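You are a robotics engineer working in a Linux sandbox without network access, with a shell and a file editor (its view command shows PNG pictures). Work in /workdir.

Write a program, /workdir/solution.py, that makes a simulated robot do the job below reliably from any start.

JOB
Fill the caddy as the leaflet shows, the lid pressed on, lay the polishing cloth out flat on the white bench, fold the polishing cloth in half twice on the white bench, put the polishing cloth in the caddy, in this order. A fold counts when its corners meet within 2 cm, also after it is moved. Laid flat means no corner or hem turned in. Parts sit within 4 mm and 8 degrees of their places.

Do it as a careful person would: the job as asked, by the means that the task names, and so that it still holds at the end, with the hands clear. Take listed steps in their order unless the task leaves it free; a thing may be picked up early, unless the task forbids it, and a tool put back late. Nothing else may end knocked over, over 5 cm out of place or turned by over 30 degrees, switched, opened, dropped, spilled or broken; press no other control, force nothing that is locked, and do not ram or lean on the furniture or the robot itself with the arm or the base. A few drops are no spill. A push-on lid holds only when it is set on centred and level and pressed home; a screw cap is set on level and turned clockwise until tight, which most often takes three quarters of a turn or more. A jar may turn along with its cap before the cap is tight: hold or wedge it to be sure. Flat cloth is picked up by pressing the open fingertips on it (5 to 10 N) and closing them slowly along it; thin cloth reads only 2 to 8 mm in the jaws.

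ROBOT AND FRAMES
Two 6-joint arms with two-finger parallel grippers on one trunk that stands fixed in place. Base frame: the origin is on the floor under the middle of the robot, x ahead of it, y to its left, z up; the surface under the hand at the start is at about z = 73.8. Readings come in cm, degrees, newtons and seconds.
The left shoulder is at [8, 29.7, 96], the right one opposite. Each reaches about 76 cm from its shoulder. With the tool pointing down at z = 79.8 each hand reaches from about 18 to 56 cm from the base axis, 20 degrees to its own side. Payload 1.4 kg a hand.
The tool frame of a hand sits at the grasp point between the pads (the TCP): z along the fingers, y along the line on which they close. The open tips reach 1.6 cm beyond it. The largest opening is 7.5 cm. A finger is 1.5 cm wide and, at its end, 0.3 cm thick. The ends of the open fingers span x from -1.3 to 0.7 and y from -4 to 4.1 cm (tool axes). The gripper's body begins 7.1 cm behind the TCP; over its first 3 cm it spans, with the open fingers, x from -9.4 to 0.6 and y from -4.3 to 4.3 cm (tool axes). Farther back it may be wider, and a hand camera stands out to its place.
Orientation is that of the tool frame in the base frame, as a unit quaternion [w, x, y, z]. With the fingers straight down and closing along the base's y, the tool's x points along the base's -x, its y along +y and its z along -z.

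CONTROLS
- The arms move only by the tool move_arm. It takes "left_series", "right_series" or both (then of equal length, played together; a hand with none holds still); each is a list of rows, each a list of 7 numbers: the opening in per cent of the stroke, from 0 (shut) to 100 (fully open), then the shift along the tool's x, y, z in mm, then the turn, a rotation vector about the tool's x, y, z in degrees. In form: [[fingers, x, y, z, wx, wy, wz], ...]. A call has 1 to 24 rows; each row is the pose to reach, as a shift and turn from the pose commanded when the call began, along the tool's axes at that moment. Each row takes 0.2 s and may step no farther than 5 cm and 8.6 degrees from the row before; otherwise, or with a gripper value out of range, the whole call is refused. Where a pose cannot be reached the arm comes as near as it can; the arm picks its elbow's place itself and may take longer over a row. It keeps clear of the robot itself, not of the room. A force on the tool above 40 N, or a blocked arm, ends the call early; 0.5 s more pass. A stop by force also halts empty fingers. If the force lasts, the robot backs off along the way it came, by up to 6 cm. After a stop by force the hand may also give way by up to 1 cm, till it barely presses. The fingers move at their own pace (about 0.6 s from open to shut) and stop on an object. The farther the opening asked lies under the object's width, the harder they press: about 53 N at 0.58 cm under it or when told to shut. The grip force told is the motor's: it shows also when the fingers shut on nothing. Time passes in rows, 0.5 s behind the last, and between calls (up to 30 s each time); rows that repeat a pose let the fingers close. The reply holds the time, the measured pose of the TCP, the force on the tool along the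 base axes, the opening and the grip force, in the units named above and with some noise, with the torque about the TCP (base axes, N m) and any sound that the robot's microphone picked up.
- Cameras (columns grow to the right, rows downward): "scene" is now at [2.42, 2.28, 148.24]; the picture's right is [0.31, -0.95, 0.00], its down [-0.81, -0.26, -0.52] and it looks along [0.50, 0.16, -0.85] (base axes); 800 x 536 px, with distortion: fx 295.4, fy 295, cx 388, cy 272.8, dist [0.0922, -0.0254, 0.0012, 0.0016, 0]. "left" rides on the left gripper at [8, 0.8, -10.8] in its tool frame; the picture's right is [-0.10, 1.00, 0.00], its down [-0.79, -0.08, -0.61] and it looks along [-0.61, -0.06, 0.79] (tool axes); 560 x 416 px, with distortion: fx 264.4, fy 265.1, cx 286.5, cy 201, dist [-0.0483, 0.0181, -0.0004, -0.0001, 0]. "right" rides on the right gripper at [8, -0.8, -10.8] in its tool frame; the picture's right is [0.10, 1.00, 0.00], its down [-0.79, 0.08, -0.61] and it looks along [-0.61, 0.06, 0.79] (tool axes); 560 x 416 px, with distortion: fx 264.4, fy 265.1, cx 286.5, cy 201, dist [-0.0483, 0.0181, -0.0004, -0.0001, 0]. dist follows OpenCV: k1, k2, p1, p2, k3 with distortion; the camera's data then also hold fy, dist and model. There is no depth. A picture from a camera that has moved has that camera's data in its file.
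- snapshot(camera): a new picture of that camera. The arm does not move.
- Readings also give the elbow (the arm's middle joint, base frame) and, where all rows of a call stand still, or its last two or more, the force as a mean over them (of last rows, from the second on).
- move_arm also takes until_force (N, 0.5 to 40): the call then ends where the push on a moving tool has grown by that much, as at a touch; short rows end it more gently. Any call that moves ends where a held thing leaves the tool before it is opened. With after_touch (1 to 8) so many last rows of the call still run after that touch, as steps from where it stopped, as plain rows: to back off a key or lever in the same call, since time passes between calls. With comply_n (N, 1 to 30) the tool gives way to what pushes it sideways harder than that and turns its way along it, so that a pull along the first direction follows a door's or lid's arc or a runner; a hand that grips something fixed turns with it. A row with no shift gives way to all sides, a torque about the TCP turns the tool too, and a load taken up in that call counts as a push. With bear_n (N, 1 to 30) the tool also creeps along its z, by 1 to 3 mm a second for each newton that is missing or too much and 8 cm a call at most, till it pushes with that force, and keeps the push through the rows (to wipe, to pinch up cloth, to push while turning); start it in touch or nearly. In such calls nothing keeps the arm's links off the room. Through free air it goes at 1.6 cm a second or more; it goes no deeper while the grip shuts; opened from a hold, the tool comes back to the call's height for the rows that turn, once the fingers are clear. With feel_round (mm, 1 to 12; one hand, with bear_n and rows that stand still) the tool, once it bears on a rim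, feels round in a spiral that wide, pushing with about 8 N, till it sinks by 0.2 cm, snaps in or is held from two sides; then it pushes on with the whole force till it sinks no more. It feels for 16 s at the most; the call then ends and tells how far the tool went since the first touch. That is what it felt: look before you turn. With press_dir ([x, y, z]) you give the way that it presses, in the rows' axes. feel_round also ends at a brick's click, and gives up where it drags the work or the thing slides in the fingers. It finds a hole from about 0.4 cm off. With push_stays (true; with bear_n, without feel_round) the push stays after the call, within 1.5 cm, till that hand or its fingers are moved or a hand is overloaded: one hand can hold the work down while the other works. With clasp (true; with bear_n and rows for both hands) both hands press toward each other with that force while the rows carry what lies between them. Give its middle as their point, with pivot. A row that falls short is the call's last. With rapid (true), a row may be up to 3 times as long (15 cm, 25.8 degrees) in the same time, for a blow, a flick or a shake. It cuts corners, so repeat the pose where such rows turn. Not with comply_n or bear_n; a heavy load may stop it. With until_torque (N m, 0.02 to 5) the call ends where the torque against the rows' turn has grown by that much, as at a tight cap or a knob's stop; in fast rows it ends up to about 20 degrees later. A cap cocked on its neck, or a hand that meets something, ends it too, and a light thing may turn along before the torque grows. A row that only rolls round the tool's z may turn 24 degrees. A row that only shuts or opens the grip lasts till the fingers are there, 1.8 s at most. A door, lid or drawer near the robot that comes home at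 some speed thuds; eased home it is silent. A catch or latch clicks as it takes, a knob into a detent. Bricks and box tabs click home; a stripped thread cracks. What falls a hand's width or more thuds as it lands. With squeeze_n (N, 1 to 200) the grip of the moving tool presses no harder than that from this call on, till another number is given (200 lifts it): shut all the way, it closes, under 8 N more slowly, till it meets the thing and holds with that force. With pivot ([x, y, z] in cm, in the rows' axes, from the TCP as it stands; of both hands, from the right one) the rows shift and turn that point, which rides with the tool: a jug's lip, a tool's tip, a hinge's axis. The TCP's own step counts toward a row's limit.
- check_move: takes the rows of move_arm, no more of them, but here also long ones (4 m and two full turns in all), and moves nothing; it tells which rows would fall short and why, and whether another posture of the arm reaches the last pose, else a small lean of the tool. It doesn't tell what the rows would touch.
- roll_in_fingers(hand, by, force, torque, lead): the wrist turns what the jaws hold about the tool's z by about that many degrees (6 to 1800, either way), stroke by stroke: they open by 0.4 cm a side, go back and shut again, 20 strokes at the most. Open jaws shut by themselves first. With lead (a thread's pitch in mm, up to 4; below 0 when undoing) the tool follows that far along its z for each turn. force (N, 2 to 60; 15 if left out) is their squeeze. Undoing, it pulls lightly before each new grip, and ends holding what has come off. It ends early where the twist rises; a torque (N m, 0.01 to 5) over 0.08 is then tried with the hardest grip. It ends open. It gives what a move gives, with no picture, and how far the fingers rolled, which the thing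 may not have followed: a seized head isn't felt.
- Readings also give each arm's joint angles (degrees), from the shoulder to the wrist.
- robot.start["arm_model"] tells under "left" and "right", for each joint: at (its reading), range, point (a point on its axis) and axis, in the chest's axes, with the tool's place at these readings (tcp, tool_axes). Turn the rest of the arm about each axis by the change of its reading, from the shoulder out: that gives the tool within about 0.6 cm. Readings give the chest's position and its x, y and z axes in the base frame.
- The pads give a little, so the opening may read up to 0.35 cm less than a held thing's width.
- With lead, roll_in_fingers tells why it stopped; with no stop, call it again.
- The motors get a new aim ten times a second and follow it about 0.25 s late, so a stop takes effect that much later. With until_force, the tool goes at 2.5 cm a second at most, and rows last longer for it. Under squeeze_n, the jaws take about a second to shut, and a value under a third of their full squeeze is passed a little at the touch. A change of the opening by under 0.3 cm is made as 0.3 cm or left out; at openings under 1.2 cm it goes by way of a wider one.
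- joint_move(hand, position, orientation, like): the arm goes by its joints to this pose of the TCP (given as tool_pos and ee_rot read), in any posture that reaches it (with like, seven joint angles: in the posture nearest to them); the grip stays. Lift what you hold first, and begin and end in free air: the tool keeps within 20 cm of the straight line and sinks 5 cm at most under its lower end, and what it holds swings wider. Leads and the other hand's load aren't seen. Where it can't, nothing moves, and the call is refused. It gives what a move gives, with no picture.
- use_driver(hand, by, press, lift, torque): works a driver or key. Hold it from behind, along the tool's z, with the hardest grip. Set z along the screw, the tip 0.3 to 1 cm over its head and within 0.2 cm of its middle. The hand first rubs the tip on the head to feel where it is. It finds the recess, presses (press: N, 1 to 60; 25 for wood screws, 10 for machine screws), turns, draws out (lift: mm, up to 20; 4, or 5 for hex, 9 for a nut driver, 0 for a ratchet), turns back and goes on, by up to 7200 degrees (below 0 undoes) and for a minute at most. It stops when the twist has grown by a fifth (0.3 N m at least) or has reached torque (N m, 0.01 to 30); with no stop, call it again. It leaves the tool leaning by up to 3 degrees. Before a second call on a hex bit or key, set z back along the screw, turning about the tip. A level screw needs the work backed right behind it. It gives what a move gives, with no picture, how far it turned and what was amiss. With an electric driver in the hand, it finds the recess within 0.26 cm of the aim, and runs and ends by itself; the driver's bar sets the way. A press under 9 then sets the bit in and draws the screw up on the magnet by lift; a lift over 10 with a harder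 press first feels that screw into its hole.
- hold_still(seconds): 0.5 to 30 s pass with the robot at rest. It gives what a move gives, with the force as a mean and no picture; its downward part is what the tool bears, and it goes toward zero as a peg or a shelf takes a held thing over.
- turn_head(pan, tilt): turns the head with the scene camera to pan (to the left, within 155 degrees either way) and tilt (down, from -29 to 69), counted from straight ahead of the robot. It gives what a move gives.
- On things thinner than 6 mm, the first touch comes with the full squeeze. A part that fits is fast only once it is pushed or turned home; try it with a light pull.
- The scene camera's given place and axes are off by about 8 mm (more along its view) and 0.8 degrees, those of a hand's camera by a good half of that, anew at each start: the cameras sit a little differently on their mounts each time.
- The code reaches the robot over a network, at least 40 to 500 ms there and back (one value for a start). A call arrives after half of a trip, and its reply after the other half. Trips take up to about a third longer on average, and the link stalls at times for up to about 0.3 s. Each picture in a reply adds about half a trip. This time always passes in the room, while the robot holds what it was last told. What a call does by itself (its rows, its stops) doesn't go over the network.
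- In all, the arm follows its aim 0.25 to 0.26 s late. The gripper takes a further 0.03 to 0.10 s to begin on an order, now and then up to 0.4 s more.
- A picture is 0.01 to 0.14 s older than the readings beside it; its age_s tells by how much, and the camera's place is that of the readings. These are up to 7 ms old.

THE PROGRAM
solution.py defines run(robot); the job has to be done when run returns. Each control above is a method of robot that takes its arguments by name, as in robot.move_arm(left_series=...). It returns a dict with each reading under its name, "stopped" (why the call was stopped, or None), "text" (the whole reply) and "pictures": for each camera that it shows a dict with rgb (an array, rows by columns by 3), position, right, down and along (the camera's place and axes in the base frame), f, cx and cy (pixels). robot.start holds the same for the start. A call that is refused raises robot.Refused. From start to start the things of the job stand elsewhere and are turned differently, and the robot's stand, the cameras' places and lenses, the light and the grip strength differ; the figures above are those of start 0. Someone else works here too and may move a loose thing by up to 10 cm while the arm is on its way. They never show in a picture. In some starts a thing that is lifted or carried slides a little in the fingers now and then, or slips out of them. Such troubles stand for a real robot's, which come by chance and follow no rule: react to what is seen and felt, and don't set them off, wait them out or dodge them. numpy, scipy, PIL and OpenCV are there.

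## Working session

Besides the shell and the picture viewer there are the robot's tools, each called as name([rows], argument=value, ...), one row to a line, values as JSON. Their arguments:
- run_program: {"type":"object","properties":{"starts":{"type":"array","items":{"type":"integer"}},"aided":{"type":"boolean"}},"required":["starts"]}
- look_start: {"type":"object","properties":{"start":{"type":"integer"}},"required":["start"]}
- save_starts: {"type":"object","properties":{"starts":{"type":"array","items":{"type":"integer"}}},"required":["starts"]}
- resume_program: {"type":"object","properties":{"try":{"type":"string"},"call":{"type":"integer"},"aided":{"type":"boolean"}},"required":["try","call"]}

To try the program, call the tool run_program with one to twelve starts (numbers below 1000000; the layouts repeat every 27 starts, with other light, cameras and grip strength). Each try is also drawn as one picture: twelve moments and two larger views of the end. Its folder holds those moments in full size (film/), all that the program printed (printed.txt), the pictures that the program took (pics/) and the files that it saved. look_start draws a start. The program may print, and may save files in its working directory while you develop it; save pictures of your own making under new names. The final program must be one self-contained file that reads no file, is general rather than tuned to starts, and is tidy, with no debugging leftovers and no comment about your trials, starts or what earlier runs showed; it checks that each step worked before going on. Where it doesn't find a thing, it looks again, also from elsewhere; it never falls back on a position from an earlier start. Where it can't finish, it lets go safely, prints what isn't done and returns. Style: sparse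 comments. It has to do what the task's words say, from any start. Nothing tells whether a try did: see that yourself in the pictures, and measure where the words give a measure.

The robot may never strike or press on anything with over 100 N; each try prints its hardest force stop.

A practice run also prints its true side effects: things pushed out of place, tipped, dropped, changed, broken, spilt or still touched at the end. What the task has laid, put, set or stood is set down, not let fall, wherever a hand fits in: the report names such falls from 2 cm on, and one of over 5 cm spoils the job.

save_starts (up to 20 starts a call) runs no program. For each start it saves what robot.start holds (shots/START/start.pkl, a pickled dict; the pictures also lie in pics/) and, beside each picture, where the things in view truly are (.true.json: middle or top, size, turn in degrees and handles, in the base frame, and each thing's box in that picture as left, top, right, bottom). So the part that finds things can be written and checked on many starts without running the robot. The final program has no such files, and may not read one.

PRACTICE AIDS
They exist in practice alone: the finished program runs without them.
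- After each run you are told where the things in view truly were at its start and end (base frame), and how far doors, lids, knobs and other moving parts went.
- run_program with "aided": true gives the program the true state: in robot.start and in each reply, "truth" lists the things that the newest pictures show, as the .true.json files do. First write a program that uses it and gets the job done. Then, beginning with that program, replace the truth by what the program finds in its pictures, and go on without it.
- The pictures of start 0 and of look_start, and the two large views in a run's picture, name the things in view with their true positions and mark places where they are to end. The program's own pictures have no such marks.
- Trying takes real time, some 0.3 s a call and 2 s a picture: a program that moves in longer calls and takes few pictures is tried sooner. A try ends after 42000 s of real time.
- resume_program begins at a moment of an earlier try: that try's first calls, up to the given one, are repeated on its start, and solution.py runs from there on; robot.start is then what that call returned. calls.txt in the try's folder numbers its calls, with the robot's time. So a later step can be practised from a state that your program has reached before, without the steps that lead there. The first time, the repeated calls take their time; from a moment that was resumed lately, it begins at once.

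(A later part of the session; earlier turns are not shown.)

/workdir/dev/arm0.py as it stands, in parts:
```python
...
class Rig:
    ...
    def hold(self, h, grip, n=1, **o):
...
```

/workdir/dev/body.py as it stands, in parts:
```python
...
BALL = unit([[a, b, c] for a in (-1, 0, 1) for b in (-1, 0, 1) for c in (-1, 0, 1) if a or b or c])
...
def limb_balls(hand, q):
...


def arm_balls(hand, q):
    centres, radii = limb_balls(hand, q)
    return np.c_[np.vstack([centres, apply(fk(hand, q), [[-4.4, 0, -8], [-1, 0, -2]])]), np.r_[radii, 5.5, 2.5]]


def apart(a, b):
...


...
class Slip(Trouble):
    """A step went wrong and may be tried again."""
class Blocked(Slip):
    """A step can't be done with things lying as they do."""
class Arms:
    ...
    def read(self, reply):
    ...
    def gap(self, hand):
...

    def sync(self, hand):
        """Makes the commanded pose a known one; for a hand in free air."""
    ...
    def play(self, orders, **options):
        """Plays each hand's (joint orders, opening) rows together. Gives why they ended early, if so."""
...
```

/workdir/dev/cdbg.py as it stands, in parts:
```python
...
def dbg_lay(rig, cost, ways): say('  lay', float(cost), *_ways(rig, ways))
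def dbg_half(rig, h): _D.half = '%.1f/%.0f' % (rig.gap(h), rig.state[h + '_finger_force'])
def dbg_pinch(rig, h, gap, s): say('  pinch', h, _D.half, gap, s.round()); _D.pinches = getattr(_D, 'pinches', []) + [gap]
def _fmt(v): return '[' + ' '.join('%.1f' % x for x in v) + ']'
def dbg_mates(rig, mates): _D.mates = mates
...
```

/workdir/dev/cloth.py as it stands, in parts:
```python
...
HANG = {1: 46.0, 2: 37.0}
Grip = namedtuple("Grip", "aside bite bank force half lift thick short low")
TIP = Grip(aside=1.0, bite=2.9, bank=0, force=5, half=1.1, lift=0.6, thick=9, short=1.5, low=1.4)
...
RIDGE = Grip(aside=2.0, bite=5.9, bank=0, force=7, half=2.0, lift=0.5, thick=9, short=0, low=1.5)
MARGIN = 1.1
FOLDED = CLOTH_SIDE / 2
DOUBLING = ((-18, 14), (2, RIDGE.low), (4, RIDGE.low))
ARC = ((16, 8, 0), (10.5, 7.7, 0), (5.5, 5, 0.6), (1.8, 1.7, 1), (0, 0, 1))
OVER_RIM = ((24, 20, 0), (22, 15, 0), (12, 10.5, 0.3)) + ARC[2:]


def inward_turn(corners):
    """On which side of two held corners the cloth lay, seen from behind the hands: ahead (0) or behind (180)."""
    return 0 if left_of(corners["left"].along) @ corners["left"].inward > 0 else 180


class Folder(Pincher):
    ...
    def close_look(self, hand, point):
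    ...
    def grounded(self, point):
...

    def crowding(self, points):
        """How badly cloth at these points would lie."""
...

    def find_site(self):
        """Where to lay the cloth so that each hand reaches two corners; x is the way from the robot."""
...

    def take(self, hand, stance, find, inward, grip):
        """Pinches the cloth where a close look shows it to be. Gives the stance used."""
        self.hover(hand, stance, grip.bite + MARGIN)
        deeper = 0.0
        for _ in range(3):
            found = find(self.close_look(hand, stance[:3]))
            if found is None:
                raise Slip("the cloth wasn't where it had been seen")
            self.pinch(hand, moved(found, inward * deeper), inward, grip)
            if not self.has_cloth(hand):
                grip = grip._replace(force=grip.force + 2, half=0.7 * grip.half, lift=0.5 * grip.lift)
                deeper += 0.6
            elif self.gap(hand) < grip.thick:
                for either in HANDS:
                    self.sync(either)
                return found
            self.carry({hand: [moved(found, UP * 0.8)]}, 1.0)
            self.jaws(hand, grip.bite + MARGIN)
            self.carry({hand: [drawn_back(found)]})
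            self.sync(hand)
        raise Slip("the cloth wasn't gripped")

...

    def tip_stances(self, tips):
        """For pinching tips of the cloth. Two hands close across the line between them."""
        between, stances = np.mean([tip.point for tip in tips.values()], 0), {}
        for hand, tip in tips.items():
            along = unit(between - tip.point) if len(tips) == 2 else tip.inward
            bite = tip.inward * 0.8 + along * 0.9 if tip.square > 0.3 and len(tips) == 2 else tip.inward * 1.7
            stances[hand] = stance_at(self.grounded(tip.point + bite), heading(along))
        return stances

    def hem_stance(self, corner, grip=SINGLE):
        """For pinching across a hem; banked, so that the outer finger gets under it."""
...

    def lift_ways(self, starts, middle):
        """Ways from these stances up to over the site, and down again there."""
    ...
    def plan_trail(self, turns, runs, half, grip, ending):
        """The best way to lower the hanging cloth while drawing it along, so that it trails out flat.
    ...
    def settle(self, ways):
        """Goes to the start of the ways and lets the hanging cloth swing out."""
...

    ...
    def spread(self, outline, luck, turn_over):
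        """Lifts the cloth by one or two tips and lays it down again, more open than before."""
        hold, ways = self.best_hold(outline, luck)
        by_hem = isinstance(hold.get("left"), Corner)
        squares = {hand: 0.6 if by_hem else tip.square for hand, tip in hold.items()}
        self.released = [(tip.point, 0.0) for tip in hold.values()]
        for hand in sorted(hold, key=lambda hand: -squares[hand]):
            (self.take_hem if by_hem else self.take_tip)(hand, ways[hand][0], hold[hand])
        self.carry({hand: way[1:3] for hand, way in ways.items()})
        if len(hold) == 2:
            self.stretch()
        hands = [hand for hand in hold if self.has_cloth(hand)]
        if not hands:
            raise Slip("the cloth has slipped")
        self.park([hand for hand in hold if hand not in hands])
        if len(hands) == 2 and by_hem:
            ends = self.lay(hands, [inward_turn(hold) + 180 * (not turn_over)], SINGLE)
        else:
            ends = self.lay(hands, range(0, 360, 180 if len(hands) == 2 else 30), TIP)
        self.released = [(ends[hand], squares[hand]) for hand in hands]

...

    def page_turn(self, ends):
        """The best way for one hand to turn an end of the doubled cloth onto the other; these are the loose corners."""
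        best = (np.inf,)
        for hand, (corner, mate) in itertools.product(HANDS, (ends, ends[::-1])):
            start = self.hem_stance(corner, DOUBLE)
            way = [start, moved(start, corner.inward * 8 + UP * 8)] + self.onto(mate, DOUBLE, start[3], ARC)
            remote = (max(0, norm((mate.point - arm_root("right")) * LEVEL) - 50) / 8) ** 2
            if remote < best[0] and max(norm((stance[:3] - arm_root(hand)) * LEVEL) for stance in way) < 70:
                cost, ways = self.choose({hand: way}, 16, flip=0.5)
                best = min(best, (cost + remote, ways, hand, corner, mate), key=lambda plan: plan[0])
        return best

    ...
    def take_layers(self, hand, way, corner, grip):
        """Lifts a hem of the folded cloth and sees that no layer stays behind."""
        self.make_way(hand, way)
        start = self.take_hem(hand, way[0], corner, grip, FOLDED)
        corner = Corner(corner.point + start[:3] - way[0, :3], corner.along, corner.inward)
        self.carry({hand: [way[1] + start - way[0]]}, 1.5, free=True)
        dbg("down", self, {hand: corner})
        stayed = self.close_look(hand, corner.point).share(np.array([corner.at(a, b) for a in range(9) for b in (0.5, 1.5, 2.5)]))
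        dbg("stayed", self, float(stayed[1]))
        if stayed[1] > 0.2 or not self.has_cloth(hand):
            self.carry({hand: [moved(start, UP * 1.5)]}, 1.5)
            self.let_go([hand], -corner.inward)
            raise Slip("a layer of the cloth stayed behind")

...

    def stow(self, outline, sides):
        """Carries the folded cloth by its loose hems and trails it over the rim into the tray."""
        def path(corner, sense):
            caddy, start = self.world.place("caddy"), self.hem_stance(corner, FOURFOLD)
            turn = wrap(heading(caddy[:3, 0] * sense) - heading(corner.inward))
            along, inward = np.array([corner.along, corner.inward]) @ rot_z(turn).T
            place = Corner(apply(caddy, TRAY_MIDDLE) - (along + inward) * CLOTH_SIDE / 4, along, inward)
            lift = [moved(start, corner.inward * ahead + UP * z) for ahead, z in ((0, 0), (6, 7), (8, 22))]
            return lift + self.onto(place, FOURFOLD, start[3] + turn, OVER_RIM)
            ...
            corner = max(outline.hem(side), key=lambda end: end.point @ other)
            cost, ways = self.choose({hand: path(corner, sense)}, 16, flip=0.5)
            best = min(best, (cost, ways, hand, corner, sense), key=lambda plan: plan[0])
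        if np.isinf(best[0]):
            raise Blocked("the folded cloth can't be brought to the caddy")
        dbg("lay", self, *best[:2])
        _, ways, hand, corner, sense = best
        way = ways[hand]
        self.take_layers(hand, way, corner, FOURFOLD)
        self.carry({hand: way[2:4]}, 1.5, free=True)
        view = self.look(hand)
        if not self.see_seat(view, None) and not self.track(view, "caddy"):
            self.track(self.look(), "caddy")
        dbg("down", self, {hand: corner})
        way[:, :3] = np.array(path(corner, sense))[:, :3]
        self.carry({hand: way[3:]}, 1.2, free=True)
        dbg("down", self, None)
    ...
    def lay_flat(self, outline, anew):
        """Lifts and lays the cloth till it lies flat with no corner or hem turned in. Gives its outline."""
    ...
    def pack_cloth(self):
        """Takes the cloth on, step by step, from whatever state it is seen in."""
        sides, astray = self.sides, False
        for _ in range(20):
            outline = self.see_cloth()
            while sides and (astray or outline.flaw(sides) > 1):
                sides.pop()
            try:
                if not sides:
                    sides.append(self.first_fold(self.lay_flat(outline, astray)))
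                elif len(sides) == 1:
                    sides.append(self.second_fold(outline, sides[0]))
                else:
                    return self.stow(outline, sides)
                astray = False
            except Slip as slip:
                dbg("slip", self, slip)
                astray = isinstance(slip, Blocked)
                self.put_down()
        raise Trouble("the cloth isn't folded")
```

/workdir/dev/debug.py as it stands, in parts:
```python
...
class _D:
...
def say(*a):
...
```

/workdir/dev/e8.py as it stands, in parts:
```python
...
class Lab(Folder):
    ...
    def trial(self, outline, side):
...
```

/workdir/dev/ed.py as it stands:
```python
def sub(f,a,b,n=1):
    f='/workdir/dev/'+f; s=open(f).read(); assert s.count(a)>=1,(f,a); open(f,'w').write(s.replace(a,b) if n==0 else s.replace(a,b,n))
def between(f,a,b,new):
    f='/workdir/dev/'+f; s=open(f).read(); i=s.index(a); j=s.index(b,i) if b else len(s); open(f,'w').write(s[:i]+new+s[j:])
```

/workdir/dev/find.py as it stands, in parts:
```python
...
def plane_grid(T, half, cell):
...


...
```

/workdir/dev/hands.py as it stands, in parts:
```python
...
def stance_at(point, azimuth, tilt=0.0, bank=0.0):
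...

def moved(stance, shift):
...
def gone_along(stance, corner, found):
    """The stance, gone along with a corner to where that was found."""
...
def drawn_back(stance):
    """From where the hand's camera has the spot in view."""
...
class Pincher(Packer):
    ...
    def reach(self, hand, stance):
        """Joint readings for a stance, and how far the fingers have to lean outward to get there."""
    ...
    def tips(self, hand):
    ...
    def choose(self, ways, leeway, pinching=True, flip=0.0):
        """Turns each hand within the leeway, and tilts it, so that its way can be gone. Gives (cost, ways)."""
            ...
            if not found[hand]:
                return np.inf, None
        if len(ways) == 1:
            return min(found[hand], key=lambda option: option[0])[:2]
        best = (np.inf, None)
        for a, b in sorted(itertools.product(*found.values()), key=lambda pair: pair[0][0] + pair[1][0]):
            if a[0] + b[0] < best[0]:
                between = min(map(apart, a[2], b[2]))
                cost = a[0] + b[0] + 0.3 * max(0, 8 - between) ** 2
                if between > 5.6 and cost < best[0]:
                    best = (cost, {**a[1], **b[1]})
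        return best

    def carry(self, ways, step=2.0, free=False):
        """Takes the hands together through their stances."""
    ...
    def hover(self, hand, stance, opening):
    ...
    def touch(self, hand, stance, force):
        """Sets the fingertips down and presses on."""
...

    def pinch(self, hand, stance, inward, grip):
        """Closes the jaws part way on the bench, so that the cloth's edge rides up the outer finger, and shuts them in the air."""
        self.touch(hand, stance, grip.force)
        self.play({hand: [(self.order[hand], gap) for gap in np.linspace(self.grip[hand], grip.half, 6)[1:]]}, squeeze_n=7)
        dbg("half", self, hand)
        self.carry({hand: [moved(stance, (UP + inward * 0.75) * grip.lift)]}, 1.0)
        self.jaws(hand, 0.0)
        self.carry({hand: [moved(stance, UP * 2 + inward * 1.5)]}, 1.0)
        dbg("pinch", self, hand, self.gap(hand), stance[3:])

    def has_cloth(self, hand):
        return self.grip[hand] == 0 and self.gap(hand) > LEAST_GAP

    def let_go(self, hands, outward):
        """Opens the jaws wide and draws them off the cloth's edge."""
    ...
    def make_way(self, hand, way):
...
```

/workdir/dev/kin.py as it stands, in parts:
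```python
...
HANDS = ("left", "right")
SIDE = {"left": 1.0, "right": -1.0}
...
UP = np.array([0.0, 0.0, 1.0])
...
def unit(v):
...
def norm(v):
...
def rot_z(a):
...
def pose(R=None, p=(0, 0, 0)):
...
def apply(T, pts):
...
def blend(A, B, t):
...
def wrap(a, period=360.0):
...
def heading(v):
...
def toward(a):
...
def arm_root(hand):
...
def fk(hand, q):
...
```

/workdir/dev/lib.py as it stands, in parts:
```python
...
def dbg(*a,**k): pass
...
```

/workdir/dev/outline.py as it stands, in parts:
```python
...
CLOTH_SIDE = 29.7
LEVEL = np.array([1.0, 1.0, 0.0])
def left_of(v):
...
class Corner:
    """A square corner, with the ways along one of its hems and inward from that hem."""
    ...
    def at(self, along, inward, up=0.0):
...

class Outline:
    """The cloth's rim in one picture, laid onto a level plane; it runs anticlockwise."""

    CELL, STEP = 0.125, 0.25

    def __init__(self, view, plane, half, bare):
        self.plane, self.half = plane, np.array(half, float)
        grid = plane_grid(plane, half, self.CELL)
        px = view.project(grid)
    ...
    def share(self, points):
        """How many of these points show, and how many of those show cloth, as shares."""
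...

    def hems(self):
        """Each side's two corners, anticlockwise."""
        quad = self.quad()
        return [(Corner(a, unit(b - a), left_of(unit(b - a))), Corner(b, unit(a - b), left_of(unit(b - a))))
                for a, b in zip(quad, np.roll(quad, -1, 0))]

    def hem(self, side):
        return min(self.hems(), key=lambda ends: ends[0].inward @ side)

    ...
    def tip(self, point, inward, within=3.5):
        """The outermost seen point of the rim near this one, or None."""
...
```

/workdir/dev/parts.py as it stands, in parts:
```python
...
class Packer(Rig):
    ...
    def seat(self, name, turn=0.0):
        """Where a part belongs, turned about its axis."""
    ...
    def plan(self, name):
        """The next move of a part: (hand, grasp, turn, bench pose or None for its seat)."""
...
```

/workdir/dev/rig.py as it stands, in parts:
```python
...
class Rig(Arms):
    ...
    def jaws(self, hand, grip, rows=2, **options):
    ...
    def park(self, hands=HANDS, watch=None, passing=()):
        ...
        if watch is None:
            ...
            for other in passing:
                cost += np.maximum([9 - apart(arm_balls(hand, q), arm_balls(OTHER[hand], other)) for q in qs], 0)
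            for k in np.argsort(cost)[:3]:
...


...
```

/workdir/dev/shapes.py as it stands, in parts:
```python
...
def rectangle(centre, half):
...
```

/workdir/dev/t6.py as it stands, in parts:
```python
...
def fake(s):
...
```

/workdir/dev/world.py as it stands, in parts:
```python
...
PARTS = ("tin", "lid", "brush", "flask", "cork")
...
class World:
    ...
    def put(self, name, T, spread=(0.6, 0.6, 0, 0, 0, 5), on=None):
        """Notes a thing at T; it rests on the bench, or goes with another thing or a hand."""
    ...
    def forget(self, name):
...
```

```bash
cd /workdir/dev; python - <<'E'
from ed import *
sub('body.py','''def arm_balls(hand, q):
    centres, radii = limb_balls(hand, q)
    return np.c_[np.vstack([centres, apply(fk(hand, q), [[-4.4, 0, -8], [-1, 0, -2]])]), np.r_[radii, 5.5, 2.5]]''','''def arm_balls(hand, q):
    """Arm and hand as balls, with the gap that the robot keeps between the arms' links."""
    centres, radii = limb_balls(hand, q)
    radii[:20] += 1.0
    return np.c_[np.vstack([centres, apply(fk(hand, q), [[-4.4, 0, -8], [-1, 0, -2]])]), np.r_[radii, 5.5, 2.5]]''')
sub('hands.py','''0.3 * max(0, 8 - between) ** 2
                if between > 5.6 and''','''0.4 * max(0, 4 - between) ** 2
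                if between > 1.8 and''')
sub('rig.py','[9 - apart(','[7 - apart(')
E
(python t24.py 2.2 0 30 > o1.txt &  python t24.py 2.2 45 60 90 > o2.txt; wait); cat o1.txt o2.txt
```

```text
theta 0   y= 16 8 0 -8 -16
58    3.8 (-24  46)   1.6 ( 35  46)   1.6 ( 35  46)   1.6 ( 46  35)   3.8 ( 46 -24)
52    1.6 ( 35  46)   1.6 ( 35  46)   1.6 ( 35  46)   1.6 ( 35  46)   1.6 ( 46  35)
46    1.6 ( 35  46)   1.6 ( 35  46)   1.6 ( 35  46)   1.6 ( 35  46)   1.6 ( 35  46)
40    1.6 ( 35  46)   1.6 ( 35  46)   1.6 ( 35  46)   1.6 ( 35  46)   1.6 ( 35  46)
34    1.6 ( 35  46)   1.6 ( 35  46)   1.6 ( 35  46)   1.6 ( 35  46)   1.6 ( 35  46)
28    1.6 ( 35  46)   1.6 ( 35  46)   1.6 ( 35  46)   1.6 ( 35  46)   1.6 ( 35  46)
theta 30   y= 16 8 0 -8 -16
58    inf             inf             inf             inf             inf          
52    inf             4.1 ( 46  46)   2.2 ( 46  35)   2.2 ( 46  35)   2.3 ( 46 -24)
46    2.2 ( 35  46)   1.4 ( 24 -35)   1.7 ( 46  35)   1.7 ( 35 -24)   1.4 ( 24 -35)
40    1.6 ( 24 -35)   1.6 ( 35  46)   1.6 ( 46  35)   1.7 ( 35 -24)   1.7 ( 35 -24)
34    1.6 ( 35  46)   1.6 ( 24 -35)   1.6 ( 35  46)   1.7 ( 35 -24)   1.7 ( 35 -24)
28    inf             inf             inf             inf             inf          
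9.16940689086914
theta 45   y= 16 8 0 -8 -16
58    inf             inf             inf             inf             inf          
52    inf             inf             inf             4.5 ( 46  24)   inf          
46    inf             3.6 ( 46  24)   2.4 ( 46  35)   1.7 ( 35 -24)   1.7 ( 35 -24)
40    2.2 ( 46  35)   1.7 ( 35 -24)   1.7 ( 35 -24)   1.4 ( 24 -35)   1.4 ( 24 -35)
34    3.9 ( 12 -35)   3.7 ( 46  35)   3.8 ( 46 -24)   3.8 ( 46 -24)   3.8 ( 46 -24)
28    inf             inf             inf             inf             inf          
theta 60   y= 16 8 0 -8 -16
58    inf             inf             inf             inf             inf          
52    inf             inf             inf             inf             inf          
46    inf             inf             inf             3.8 ( 46 -12)   3.0 ( 46 -12)
40    inf             2.7 ( 46  35)   1.8 ( 46 -24)   1.7 ( 35 -24)   1.7 ( 35 -24)
34    inf             inf             inf             inf             inf          
28    inf             inf             inf             inf             inf          
theta 90   y= 16 8 0 -8 -16
58    inf             inf             inf             inf             inf          
52    inf             inf             inf             inf             inf          
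46    inf             inf             inf             inf             inf          
40    inf             inf             inf             3.5 ( 46 -12)   inf          
34    inf             inf             inf             inf             inf          
28    inf             inf             inf             inf             inf          
19.564358949661255
```

```bash
cd /workdir/dev; cp cloth.py cloth_mid.py; cp hands.py hands_mid.py; python - <<'E'
from ed import *
between('hands.py','    def pinch(self','    def has_cloth','''    def pinch(self, stances, inward, grip):
        """Closes the jaws part way on the bench, so that the cloth's edge rides up the outer finger, and shuts them in the air."""
        for hand, stance in stances.items():
            self.touch(hand, stance, grip.force)
        self.play({hand: [(self.order[hand], gap) for gap in np.linspace(self.grip[hand], grip.half, 6)[1:]] for hand in stances}, squeeze_n=7)
        dbg("half", self, stances)
        self.carry({hand: [moved(stance, (UP + inward * 0.75) * grip.lift)] for hand, stance in stances.items()}, 1.0)
        self.play({hand: [(self.order[hand], 0.0)] * 2 for hand in stances})
        self.carry({hand: [moved(stance, UP * 2 + inward * 1.5)] for hand, stance in stances.items()}, 1.0)
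        dbg("pinch", self, stances)

''')
between('cloth.py','    def take(self','    def tip_stances','''    def take(self, stances, find, inward, grip):
        """Pinches the cloth where a close look shows it to be. Gives the stances used."""
        hands, used, deeper = list(stances), {}, 0.0
        for hand in hands:
            self.hover(hand, stances[hand], grip.bite + MARGIN)
        for _ in range(3):
            for hand in hands:
                used[hand] = find(hand, self.close_look(hand, stances[hand][:3]))
                if used[hand] is None:
                    raise Slip("the cloth wasn't where it had been seen")
            self.pinch({hand: moved(used[hand], inward * deeper) for hand in hands}, inward, grip)
            if not all(map(self.has_cloth, hands)):
                grip = grip._replace(force=grip.force + 2, half=0.7 * grip.half, lift=0.5 * grip.lift)
                deeper += 0.6
            hands = [hand for hand in hands if not self.has_cloth(hand) or self.gap(hand) > grip.thick]
            for hand in hands:
                self.carry({hand: [moved(used[hand], UP * 0.8)]}, 1.0)
                self.jaws(hand, grip.bite + MARGIN)
                self.carry({hand: [drawn_back(used[hand])]})
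            for hand in HANDS:
                self.sync(hand)
            if not hands:
                return used
        raise Slip("the cloth wasn't gripped")

    def take_tip(self, hand, stance, tip):
        def find(_, outline):
            point = outline.tip(tip.point, tip.inward)
            if point is not None:
                return moved(stance, (point - tip.point) * LEVEL)
            return stance if outline.share(stance[:3] + BALL)[1] > 0.3 else None

        stance = np.r_[stance[:5], SINGLE.bank * left_of(toward(stance[3])) @ tip.inward]
        self.take({hand: stance}, find, tip.inward, TIP)

    def take_hem(self, ways, corners, grip):
        def find(hand, outline):
            found = outline.corner(corners[hand], grip.width)
            dbg("corner", self, outline, corners[hand], found)
            return found and gone_along(ways[hand][0], corners[hand], found)

        return self.take({hand: way[0] for hand, way in ways.items()}, find, next(iter(corners.values())).inward, grip)

''')
sub('cloth.py','''        for hand in sorted(hold, key=lambda hand: -squares[hand]):
            (self.take_hem if by_hem else self.take_tip)(hand, ways[hand][0], hold[hand])
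''','''        if by_hem:
            self.take_hem(ways, hold, SINGLE)
        for hand in [] if by_hem else sorted(hold, key=lambda hand: -squares[hand]):
            self.take_tip(hand, ways[hand][0], hold[hand])
''')
between('cloth.py','Grip = named','ARC = ','''FOLDED = CLOTH_SIDE / 2
Grip = namedtuple("Grip", "aside bite bank force half lift thick short low width")
TIP = Grip(aside=1.0, bite=2.9, bank=0, force=5, half=1.1, lift=0.6, thick=9, short=1.5, low=1.4, width=None)
SINGLE = Grip(aside=3.0, bite=3.2, bank=4, force=6.5, half=1.5, lift=0.5, thick=0.55, short=1.5, low=1.9, width=None)
DOUBLE = Grip(aside=2.3, bite=3.3, bank=6, force=7, half=1.8, lift=0.9, thick=0.7, short=1.6, low=2.2, width=FOLDED)
FOURFOLD = Grip(aside=4.0, bite=3.9, bank=8, force=8, half=1.9, lift=1.0, thick=1.0, short=1.8, low=2.0, width=FOLDED)
MARGIN = 1.1
''')
between('cloth.py','    def page_turn(self','    def stow(self','''    def fold_ways(self, ends, mates, grip):
        """For both hands to turn a hem over onto its mates, or without those to lift it. Gives (cost, ways, corners, mates)."""
        corners = dict(zip(HANDS, sorted(ends, key=lambda end: -end.point @ self.site[:3, 1])))
        starts = {hand: self.hem_stance(corner, grip) for hand, corner in corners.items()}
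        ways = self.lift_ways(starts, ends[0].at(norm(ends[0].point - ends[1].point) / 2, FOLDED))
        mates = mates and {hand: min(mates, key=lambda mate: norm(mate.point - corners[hand].point)) for hand in HANDS}
        for hand, start in starts.items():
            onward = self.onto(mates[hand], grip, start[3], ARC) if mates else ways[hand][1:]
            ways[hand] = [start, moved(start, ends[0].inward * 8 + UP * 8)] + onward
        cost, ways = self.choose(ways, 16, flip=0.5)
        return cost + RELAID * (not mates), ways, corners, mates

    def plan_fold(self, hems, sides):
        best = (np.inf,)
        for ends, mates in zip(hems, hems[2:] + hems[:2]):
            if abs(ends[0].inward @ sides[0]) < 0.7 if sides else abs(ends[0].inward @ self.site[:3, 0]) > 0.55:
                for onto in (mates, None):
                    if onto or (best[0] > RELAID and ends[0].inward @ self.site[:3, 0] > 0):
                        best = min(best, self.fold_ways(ends, onto, DOUBLE if sides else SINGLE), key=lambda plan: plan[0])
        return best

    def slide_ways(self, start, goal):
        """For the fingertips to drag the doubled cloth from one pose to another, each pulling its half."""
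        poses, best = [blend(start, goal, k) for k in np.linspace(0, 1, 7)], (np.inf, None)
        for sense in (1, -1):
            ways = {}
            for hand in HANDS:
                spot = np.array([9.0 * sense * SIDE[hand], 0, 0])
                spot[1] = np.clip((apply(goal, spot) - apply(start, spot)) @ poses[3][:3, 1] / 3, -3.5, 3.5)
                ahead = heading(apply(poses[3], spot) - arm_root(hand)) - heading(poses[3][:3, 0])
                ways[hand] = [stance_at(apply(T, spot), wrap(ahead + heading(T[:3, 0]))) for T in poses]
            if (ways["left"][3] - ways["right"][3])[:3] @ self.site[:3, 1] > -3:
                best = min(best, self.choose(ways, 60, pinching=False), key=lambda plan: plan[0])
        return best

    def plan_slide(self, outline, side):
        """Where to drag the doubled cloth so that both hands can take it by one end. Gives (cost, ways, turn)."""
        half = np.array([FOLDED, FOLDED / 2])
        start = pose(rot_z(heading(outline.hem(side)[0].along)), self.grounded(outline.quad().mean(0)))
        strip, trials = plane_grid(pose(), half, FOLDED / 4).reshape(-1, 3), []
        for turn, run, aside, over in itertools.product((0, 15, -15, 30, -30), range(-8, 9, 2), range(-12, 13, 3), (0, 180)):
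            goal = self.site @ pose(rot_z(turn + over), [run, aside, 0])
            if goal[:3, 0] @ start[:3, 0] > -0.3:
                far = max(norm((apply(goal, strip) - arm_root(hand)) * LEVEL).max() for hand in HANDS)
                passed = np.vstack([apply(blend(start, goal, k), strip) for k in (0.4, 0.7)])
                cost = self.crowding(apply(goal, strip)) + 0.3 * self.crowding(passed) + norm((goal - start)[:3, 3]) / 30
                trials.append((cost + (max(0, far - 62) / 6) ** 2 + (wrap(heading(goal[:3, 0]), 180) / 30) ** 2, cost, goal))
        best = (np.inf,)
        for count, (_, cost, goal) in enumerate(sorted(trials, key=lambda trial: trial[0])[:60]):
            if cost + 4 + count / 3 < best[0]:
                strain, ways = self.slide_ways(start, goal)
                if ways:
                    cost += 0.2 * strain + self.plan_fold(hems_of(apply(goal, rectangle([0, 0, 0], half))), [goal[:3, 1]])[0]
                    best = min(best, (cost, ways, goal[:3, :3] @ start[:3, :3].T), key=lambda plan: plan[0])
        return best

    def slide(self, ways):
        for hand, way in ways.items():
            self.hover(hand, way[0], 0.0)
        for hand, way in ways.items():
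            self.touch(hand, way[0], 3)
            way[:, 2] = self.tips(hand)[2] - 0.8
        self.carry(ways, 1.5)
        self.carry({hand: [moved(way[-1], UP * 7)] for hand, way in ways.items()})
        self.play({hand: [(self.order[hand], 3.0)] for hand in HANDS})

    def take_layers(self, ways, corners, grip):
        """Lifts a hem and sees that no layer stays behind."""
        starts = self.take_hem(ways, corners, grip)
        for hand, way in ways.items():
            corners[hand] = Corner(corners[hand].point + (starts[hand] - way[0])[:3], corners[hand].along, corners[hand].inward)
            way += starts[hand] - way[0]
        self.carry({hand: way[1:2] for hand, way in ways.items()}, 1.5, free=True)
        dbg("down", self, corners)
        for hand, corner in corners.items():
            behind = np.array([corner.at(a, b) for a in range(9) for b in (0.5, 1.5, 2.5)])
            if not self.has_cloth(hand) or (grip.width and self.close_look(hand, corner.point).share(behind)[1] > 0.2):
                self.carry({hand: [moved(start, UP * 1.5)] for hand, start in starts.items()}, 1.5)
                self.let_go(list(ways), -corner.inward)
                raise Slip("a layer of the cloth stayed behind")

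    def close_fold(self, ways, mates, grip):
        """Lays the held hem on the corners that it is to meet, as the hands see them."""
        span = self.span()
        for stage in (slice(1, -3), slice(-3, -2), slice(-2, None)):
            for hand, way in ways.items():
                if stage.start < 0:
                    outline = self.close_look(hand, mates[hand].point)
                    found = outline.corner(mates[hand], grip.width)
                    dbg("corner", self, outline, mates[hand], found)
                    mates[hand] = found or mates[hand]
                    way[:, :3] += (mates[hand].at(grip.aside, grip.short) - way[-1, :3]) * LEVEL
            between = ways["left"][:, :3] - ways["right"][:, :3]
            self.carry({hand: np.c_[way[:, :3] + SIDE[hand] * (unit(between) * span - between) / 2, way[:, 3:]][stage]
                        for hand, way in ways.items()}, 1.2 if stage.start < 0 else 1.5, free=True)
        self.carry({hand: [self.stance[hand]] for hand in HANDS}, free=True)
        dbg("down", self, mates)
        self.let_go(HANDS, -mates["left"].inward)
        dbg("down", self, None)

    def fold(self, ways, corners, mates, grip):
        """Turns a hem over onto its mates. Without those, lifts the cloth, trails half of it out and comes back.

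        Gives the side on which the hems meet."""
        def ending(corner, azimuth):
            return self.onto(corner, grip, azimuth, ((19, 8, 0),) + ARC)

        self.take_layers(ways, corners, grip)
        if not mates:
            self.carry({hand: way[2:4] for hand, way in ways.items()})
            half = (8, self.span() / 2 + grip.aside)
            ways, mates = self.plan_trail([inward_turn(corners)], range(-9, 12, 3), half, grip, ending)
            self.settle(ways)
        self.close_fold(ways, mates, grip)
        return -mates["left"].inward

    def fold_next(self, outline, sides):
        cost, *plan = self.plan_fold(outline.hems(), sides)
        dbg("lay", self, cost, plan and plan[0])
        if sides and cost > 6:
            better, *slide = self.plan_slide(outline, sides[0])
            dbg("lay", self, better, slide and slide[0])
            if better + 4 < cost:
                self.slide(slide[0])
                sides[0] = slide[1] @ sides[0]
                return
        if np.isinf(cost):
            raise Blocked("the cloth lies badly for folding")
        sides.append(self.fold(*plan, DOUBLE if sides else SINGLE))

''')
sub('cloth.py','MARGIN = 1.1\n','MARGIN = 1.1\nRELAID = 8.0\n')
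sub('cloth.py','self.take_layers(hand, way, corner, FOURFOLD)','self.make_way(hand, way)\n        self.take_layers(ways, {hand: corner}, FOURFOLD)')
between('cloth.py','''                if not sides:
                    sides.append''','''                astray = False''','''                if len(sides) == 2:
                    return self.stow(outline, sides)
                self.fold_next(outline if sides else self.lay_flat(outline, astray), sides)
''')
between('outline.py','    def hems(self)','    def hem(self','''    def hems(self):
        return hems_of(self.quad())

''')
sub('outline.py','class Outline:','''def hems_of(quad):
    """Each side's two corners, anticlockwise."""
    return [(Corner(a, unit(b - a), left_of(unit(b - a))), Corner(b, unit(a - b), left_of(unit(b - a))))
            for a, b in zip(quad, np.roll(quad, -1, 0))]


class Outline:''')
between('cdbg.py','def dbg_half','def _fmt','''def dbg_half(rig, S): _D.half = {h: '%.1f/%.0f' % (rig.gap(h), rig.state[h + '_finger_force']) for h in S}
def dbg_pinch(rig, S): say('  pinch', *['%s %s %.2f %s' % (h[0], _D.half[h], rig.gap(h), s[3:].round()) for h, s in S.items()])
''')
E
grep -n "def rectangle" -A5 *.py | head -8; grep -n "def plane_grid" -A6 *.py | head; grep -n "def wrap" -A3 kin.py; grep -n "def blend" -A4 kin.py
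cat > t20.py <<'E'
from t6 import *
import lib
exec(open('cdbg.py').read())
class Sq(Outline):
    def __init__(s,T,half): s.q=apply(T,np.array([[-1,-1,0],[1,-1,0],[1,1,0],[-1,1,0]])*[*half,0])
    def quad(s): return s.q
def show(r,p):
    if np.isinf(p[0]): return 'inf'
    w=p[1];return '%.1f %s t%d/%d b%d/%d l%d/%d'%(p[0],('far' if p[2]['left'].inward[0]<0 else 'near') if p[3] else 'Z',*[w[h][0,4] for h in HANDS],*[abs(w[h][-1,5]) for h in HANDS],*[r.reach(h,w[h][-1])[1] for h in HANDS])
for s in map(int,sys.argv[1:]):
    r=fake(s);r.__class__=Folder;r.heap=r.heap[:0];t=time.time()
    for n in PARTS:
        if 'caddy' in r.world.on: r.world.put(n,r.seat(n),on='caddy')
        else: r.world.forget(n)
    S=r.site=r.find_site();out='%d site %s %d'%(s,S[:2,3].astype(int),round(heading(S[:3,0])))
    p=r.plan_fold(Sq(S,[14.85]*2).hems(),[]);out+=' | '+show(r,p)+' %.0fs'%(time.time()-t)
    k=(-1 if p[2]['left'].inward@S[:3,0]<0 else 1) if len(p)>1 and p[3] else -0.5
    o=Sq(S@pose(p=[7.4*k,0,0]),[7.425,14.85]);side=S[:3,0]*np.sign(k)
    b=r.plan_slide(o,side);out+=' | slide %.1f'%b[0]
    if len(b)>1:
        c=o.q.mean(0);m=[np.mean([w[i,:3] for w in b[1].values()],0) for i in (0,-1)]
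        q=(o.q-m[0])@b[2].T+m[1];out+=' %s %d | '%(q.mean(0)[:2].astype(int),heading(b[2][:,0]))+show(r,r.plan_fold(hems_of(q),[b[2]@side]))
    print(out,'%.0fs'%(time.time()-t),flush=True)
E
(timeout 550 python t20.py 0 1 2 3 4 5 6 7 8 9 > o1.txt 2>&1 & timeout 550 python t20.py 10 12 13 15 17 18 19 23 25 > o2.txt 2>&1; wait); cat o1.txt o2.txt
```

```text
shapes.py:22:def rectangle(centre, half):
shapes.py-23-    return np.array([[-1, -1, 0], [1, -1, 0], [1, 1, 0], [-1, 1, 0]]) * np.r_[half[:2], 0] + centre
shapes.py-24-
shapes.py-25-
shapes.py-26-def joined(parts):
shapes.py-27-    return np.vstack([p for p, _ in parts]), np.vstack([d for _, d in parts])
find.py:9:def plane_grid(T, half, cell):
find.py-10-    a, b = (np.arange(-h, h + 1e-6, cell) for h in half)
find.py-11-    return apply(T, np.stack([*np.meshgrid(a, b, indexing="ij"), np.zeros((len(a), len(b)))], -1))
find.py-12-
find.py-13-
find.py-14-def find_bench(view, level):
find.py-15-    """The place (x, y, yaw) of a bright rectangle of the bench's size."""
82:def wrap(a, period=360.0):
83-    return (a + period / 2) % period - period / 2
84-
85-
78:def blend(A, B, t):
79-    return A @ twist(t * untwist(inv(A) @ B))
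80-
81-
82-def wrap(a, period=360.0):
0 site [42 30] -11 | 8.8 Z t0/24 b0/0 l0/3 3s | slide 10.4 [40 24] -90 | 9.9 near t-35/24 b50/15 l50/28 56s
1 site [45 16] 5 | 6.4 near t0/24 b40/40 l39/62 3s | slide 8.3 [47 13] 60 | 7.3 near t-24/46 b50/40 l70/5 32s
2 site [ 41 -13] 58 | inf 2s | slide 6.2 [ 41 -13] 60 | 4.8 near t35/-24 b50/50 l15/57 8s
3 site [44  8] -6 | 4.7 near t12/24 b40/40 l42/40 2s | slide 8.0 [43  2] -90 | 7.4 near t35/35 b50/40 l57/37 20s
4 site [43  7] -5 | 4.7 near t12/24 b40/40 l42/40 2s | slide 7.5 [41  4] -89 | 6.6 near t35/35 b50/40 l51/34 19s
5 site [43  7] -7 | 4.6 near t12/24 b40/40 l43/38 2s | slide 6.6 [41  7] -90 | 6.0 near t46/35 b50/40 l52/35 13s
6 site [43  3] -12 | 4.4 near t12/24 b40/40 l47/29 2s | slide 7.6 [43  3] 89 | 7.2 near t-24/35 b50/40 l63/30 22s
7 site [46 21] -12 | 6.5 near t0/12 b40/40 l47/56 2s | slide 6.2 [43 15] 59 | 5.8 near t-24/35 b40/50 l53/0 15s
8 site [45  9] -8 | 5.0 near t12/24 b40/40 l45/41 2s | slide 7.9 [42  6] -75 | 7.4 near t35/35 b50/40 l44/52 22s
9 site [47  0] -9 | 6.0 near t12/24 b40/40 l56/42 2s | slide 10.0 [49  0] -60 | 9.7 Z t35/46 b0/0 l0/0 37s
10 site [44  3] -15 | 4.6 near t12/24 b40/50 l50/40 2s | slide 7.8 [43  1] 90 | 7.3 near t-24/35 b50/40 l67/26 24s
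12 site [46 16] 7 | 7.1 near t0/12 b40/40 l41/69 3s | slide 9.5 [48 16] 60 | 8.8 near t-24/46 b50/30 l71/9 39s
13 site [41 23] -10 | 5.4 near t0/12 b50/40 l46/50 3s | slide 8.2 [40 17] 74 | 6.7 near t-35/24 b50/30 l53/21 25s
15 site [43  9] -9 | 4.6 near t12/24 b40/40 l43/38 2s | slide 7.4 [41  7] -75 | 6.8 near t35/35 b50/40 l41/48 21s
17 site [57 10] -6 | 8.2 Z t0/12 b0/0 l1/10 3s | slide 10.4 [60  7] -59 | 9.7 Z t46/35 b0/0 l0/5 41s
18 site [ 47 -21] 54 | 5.9 near t35/24 b50/40 l0/45 2s | slide 7.3 [ 48 -20] -105 | 5.8 near t46/-24 b50/40 l0/61 21s
19 site [41  2] -6 | 4.0 near t12/12 b40/50 l40/45 2s | slide 7.2 [41  2] -90 | 6.7 near t35/35 b50/40 l53/32 17s
23 site [39 17] -24 | inf 3s | slide 7.0 [38  4] -59 | 6.3 near t35/35 b50/40 l37/38 25s
25 site [45 31] -16 | 8.9 Z t0/24 b0/0 l0/8 3s | slide 8.8 [40 23] 60 | 7.7 near t-35/35 b50/40 l53/0 26s
```

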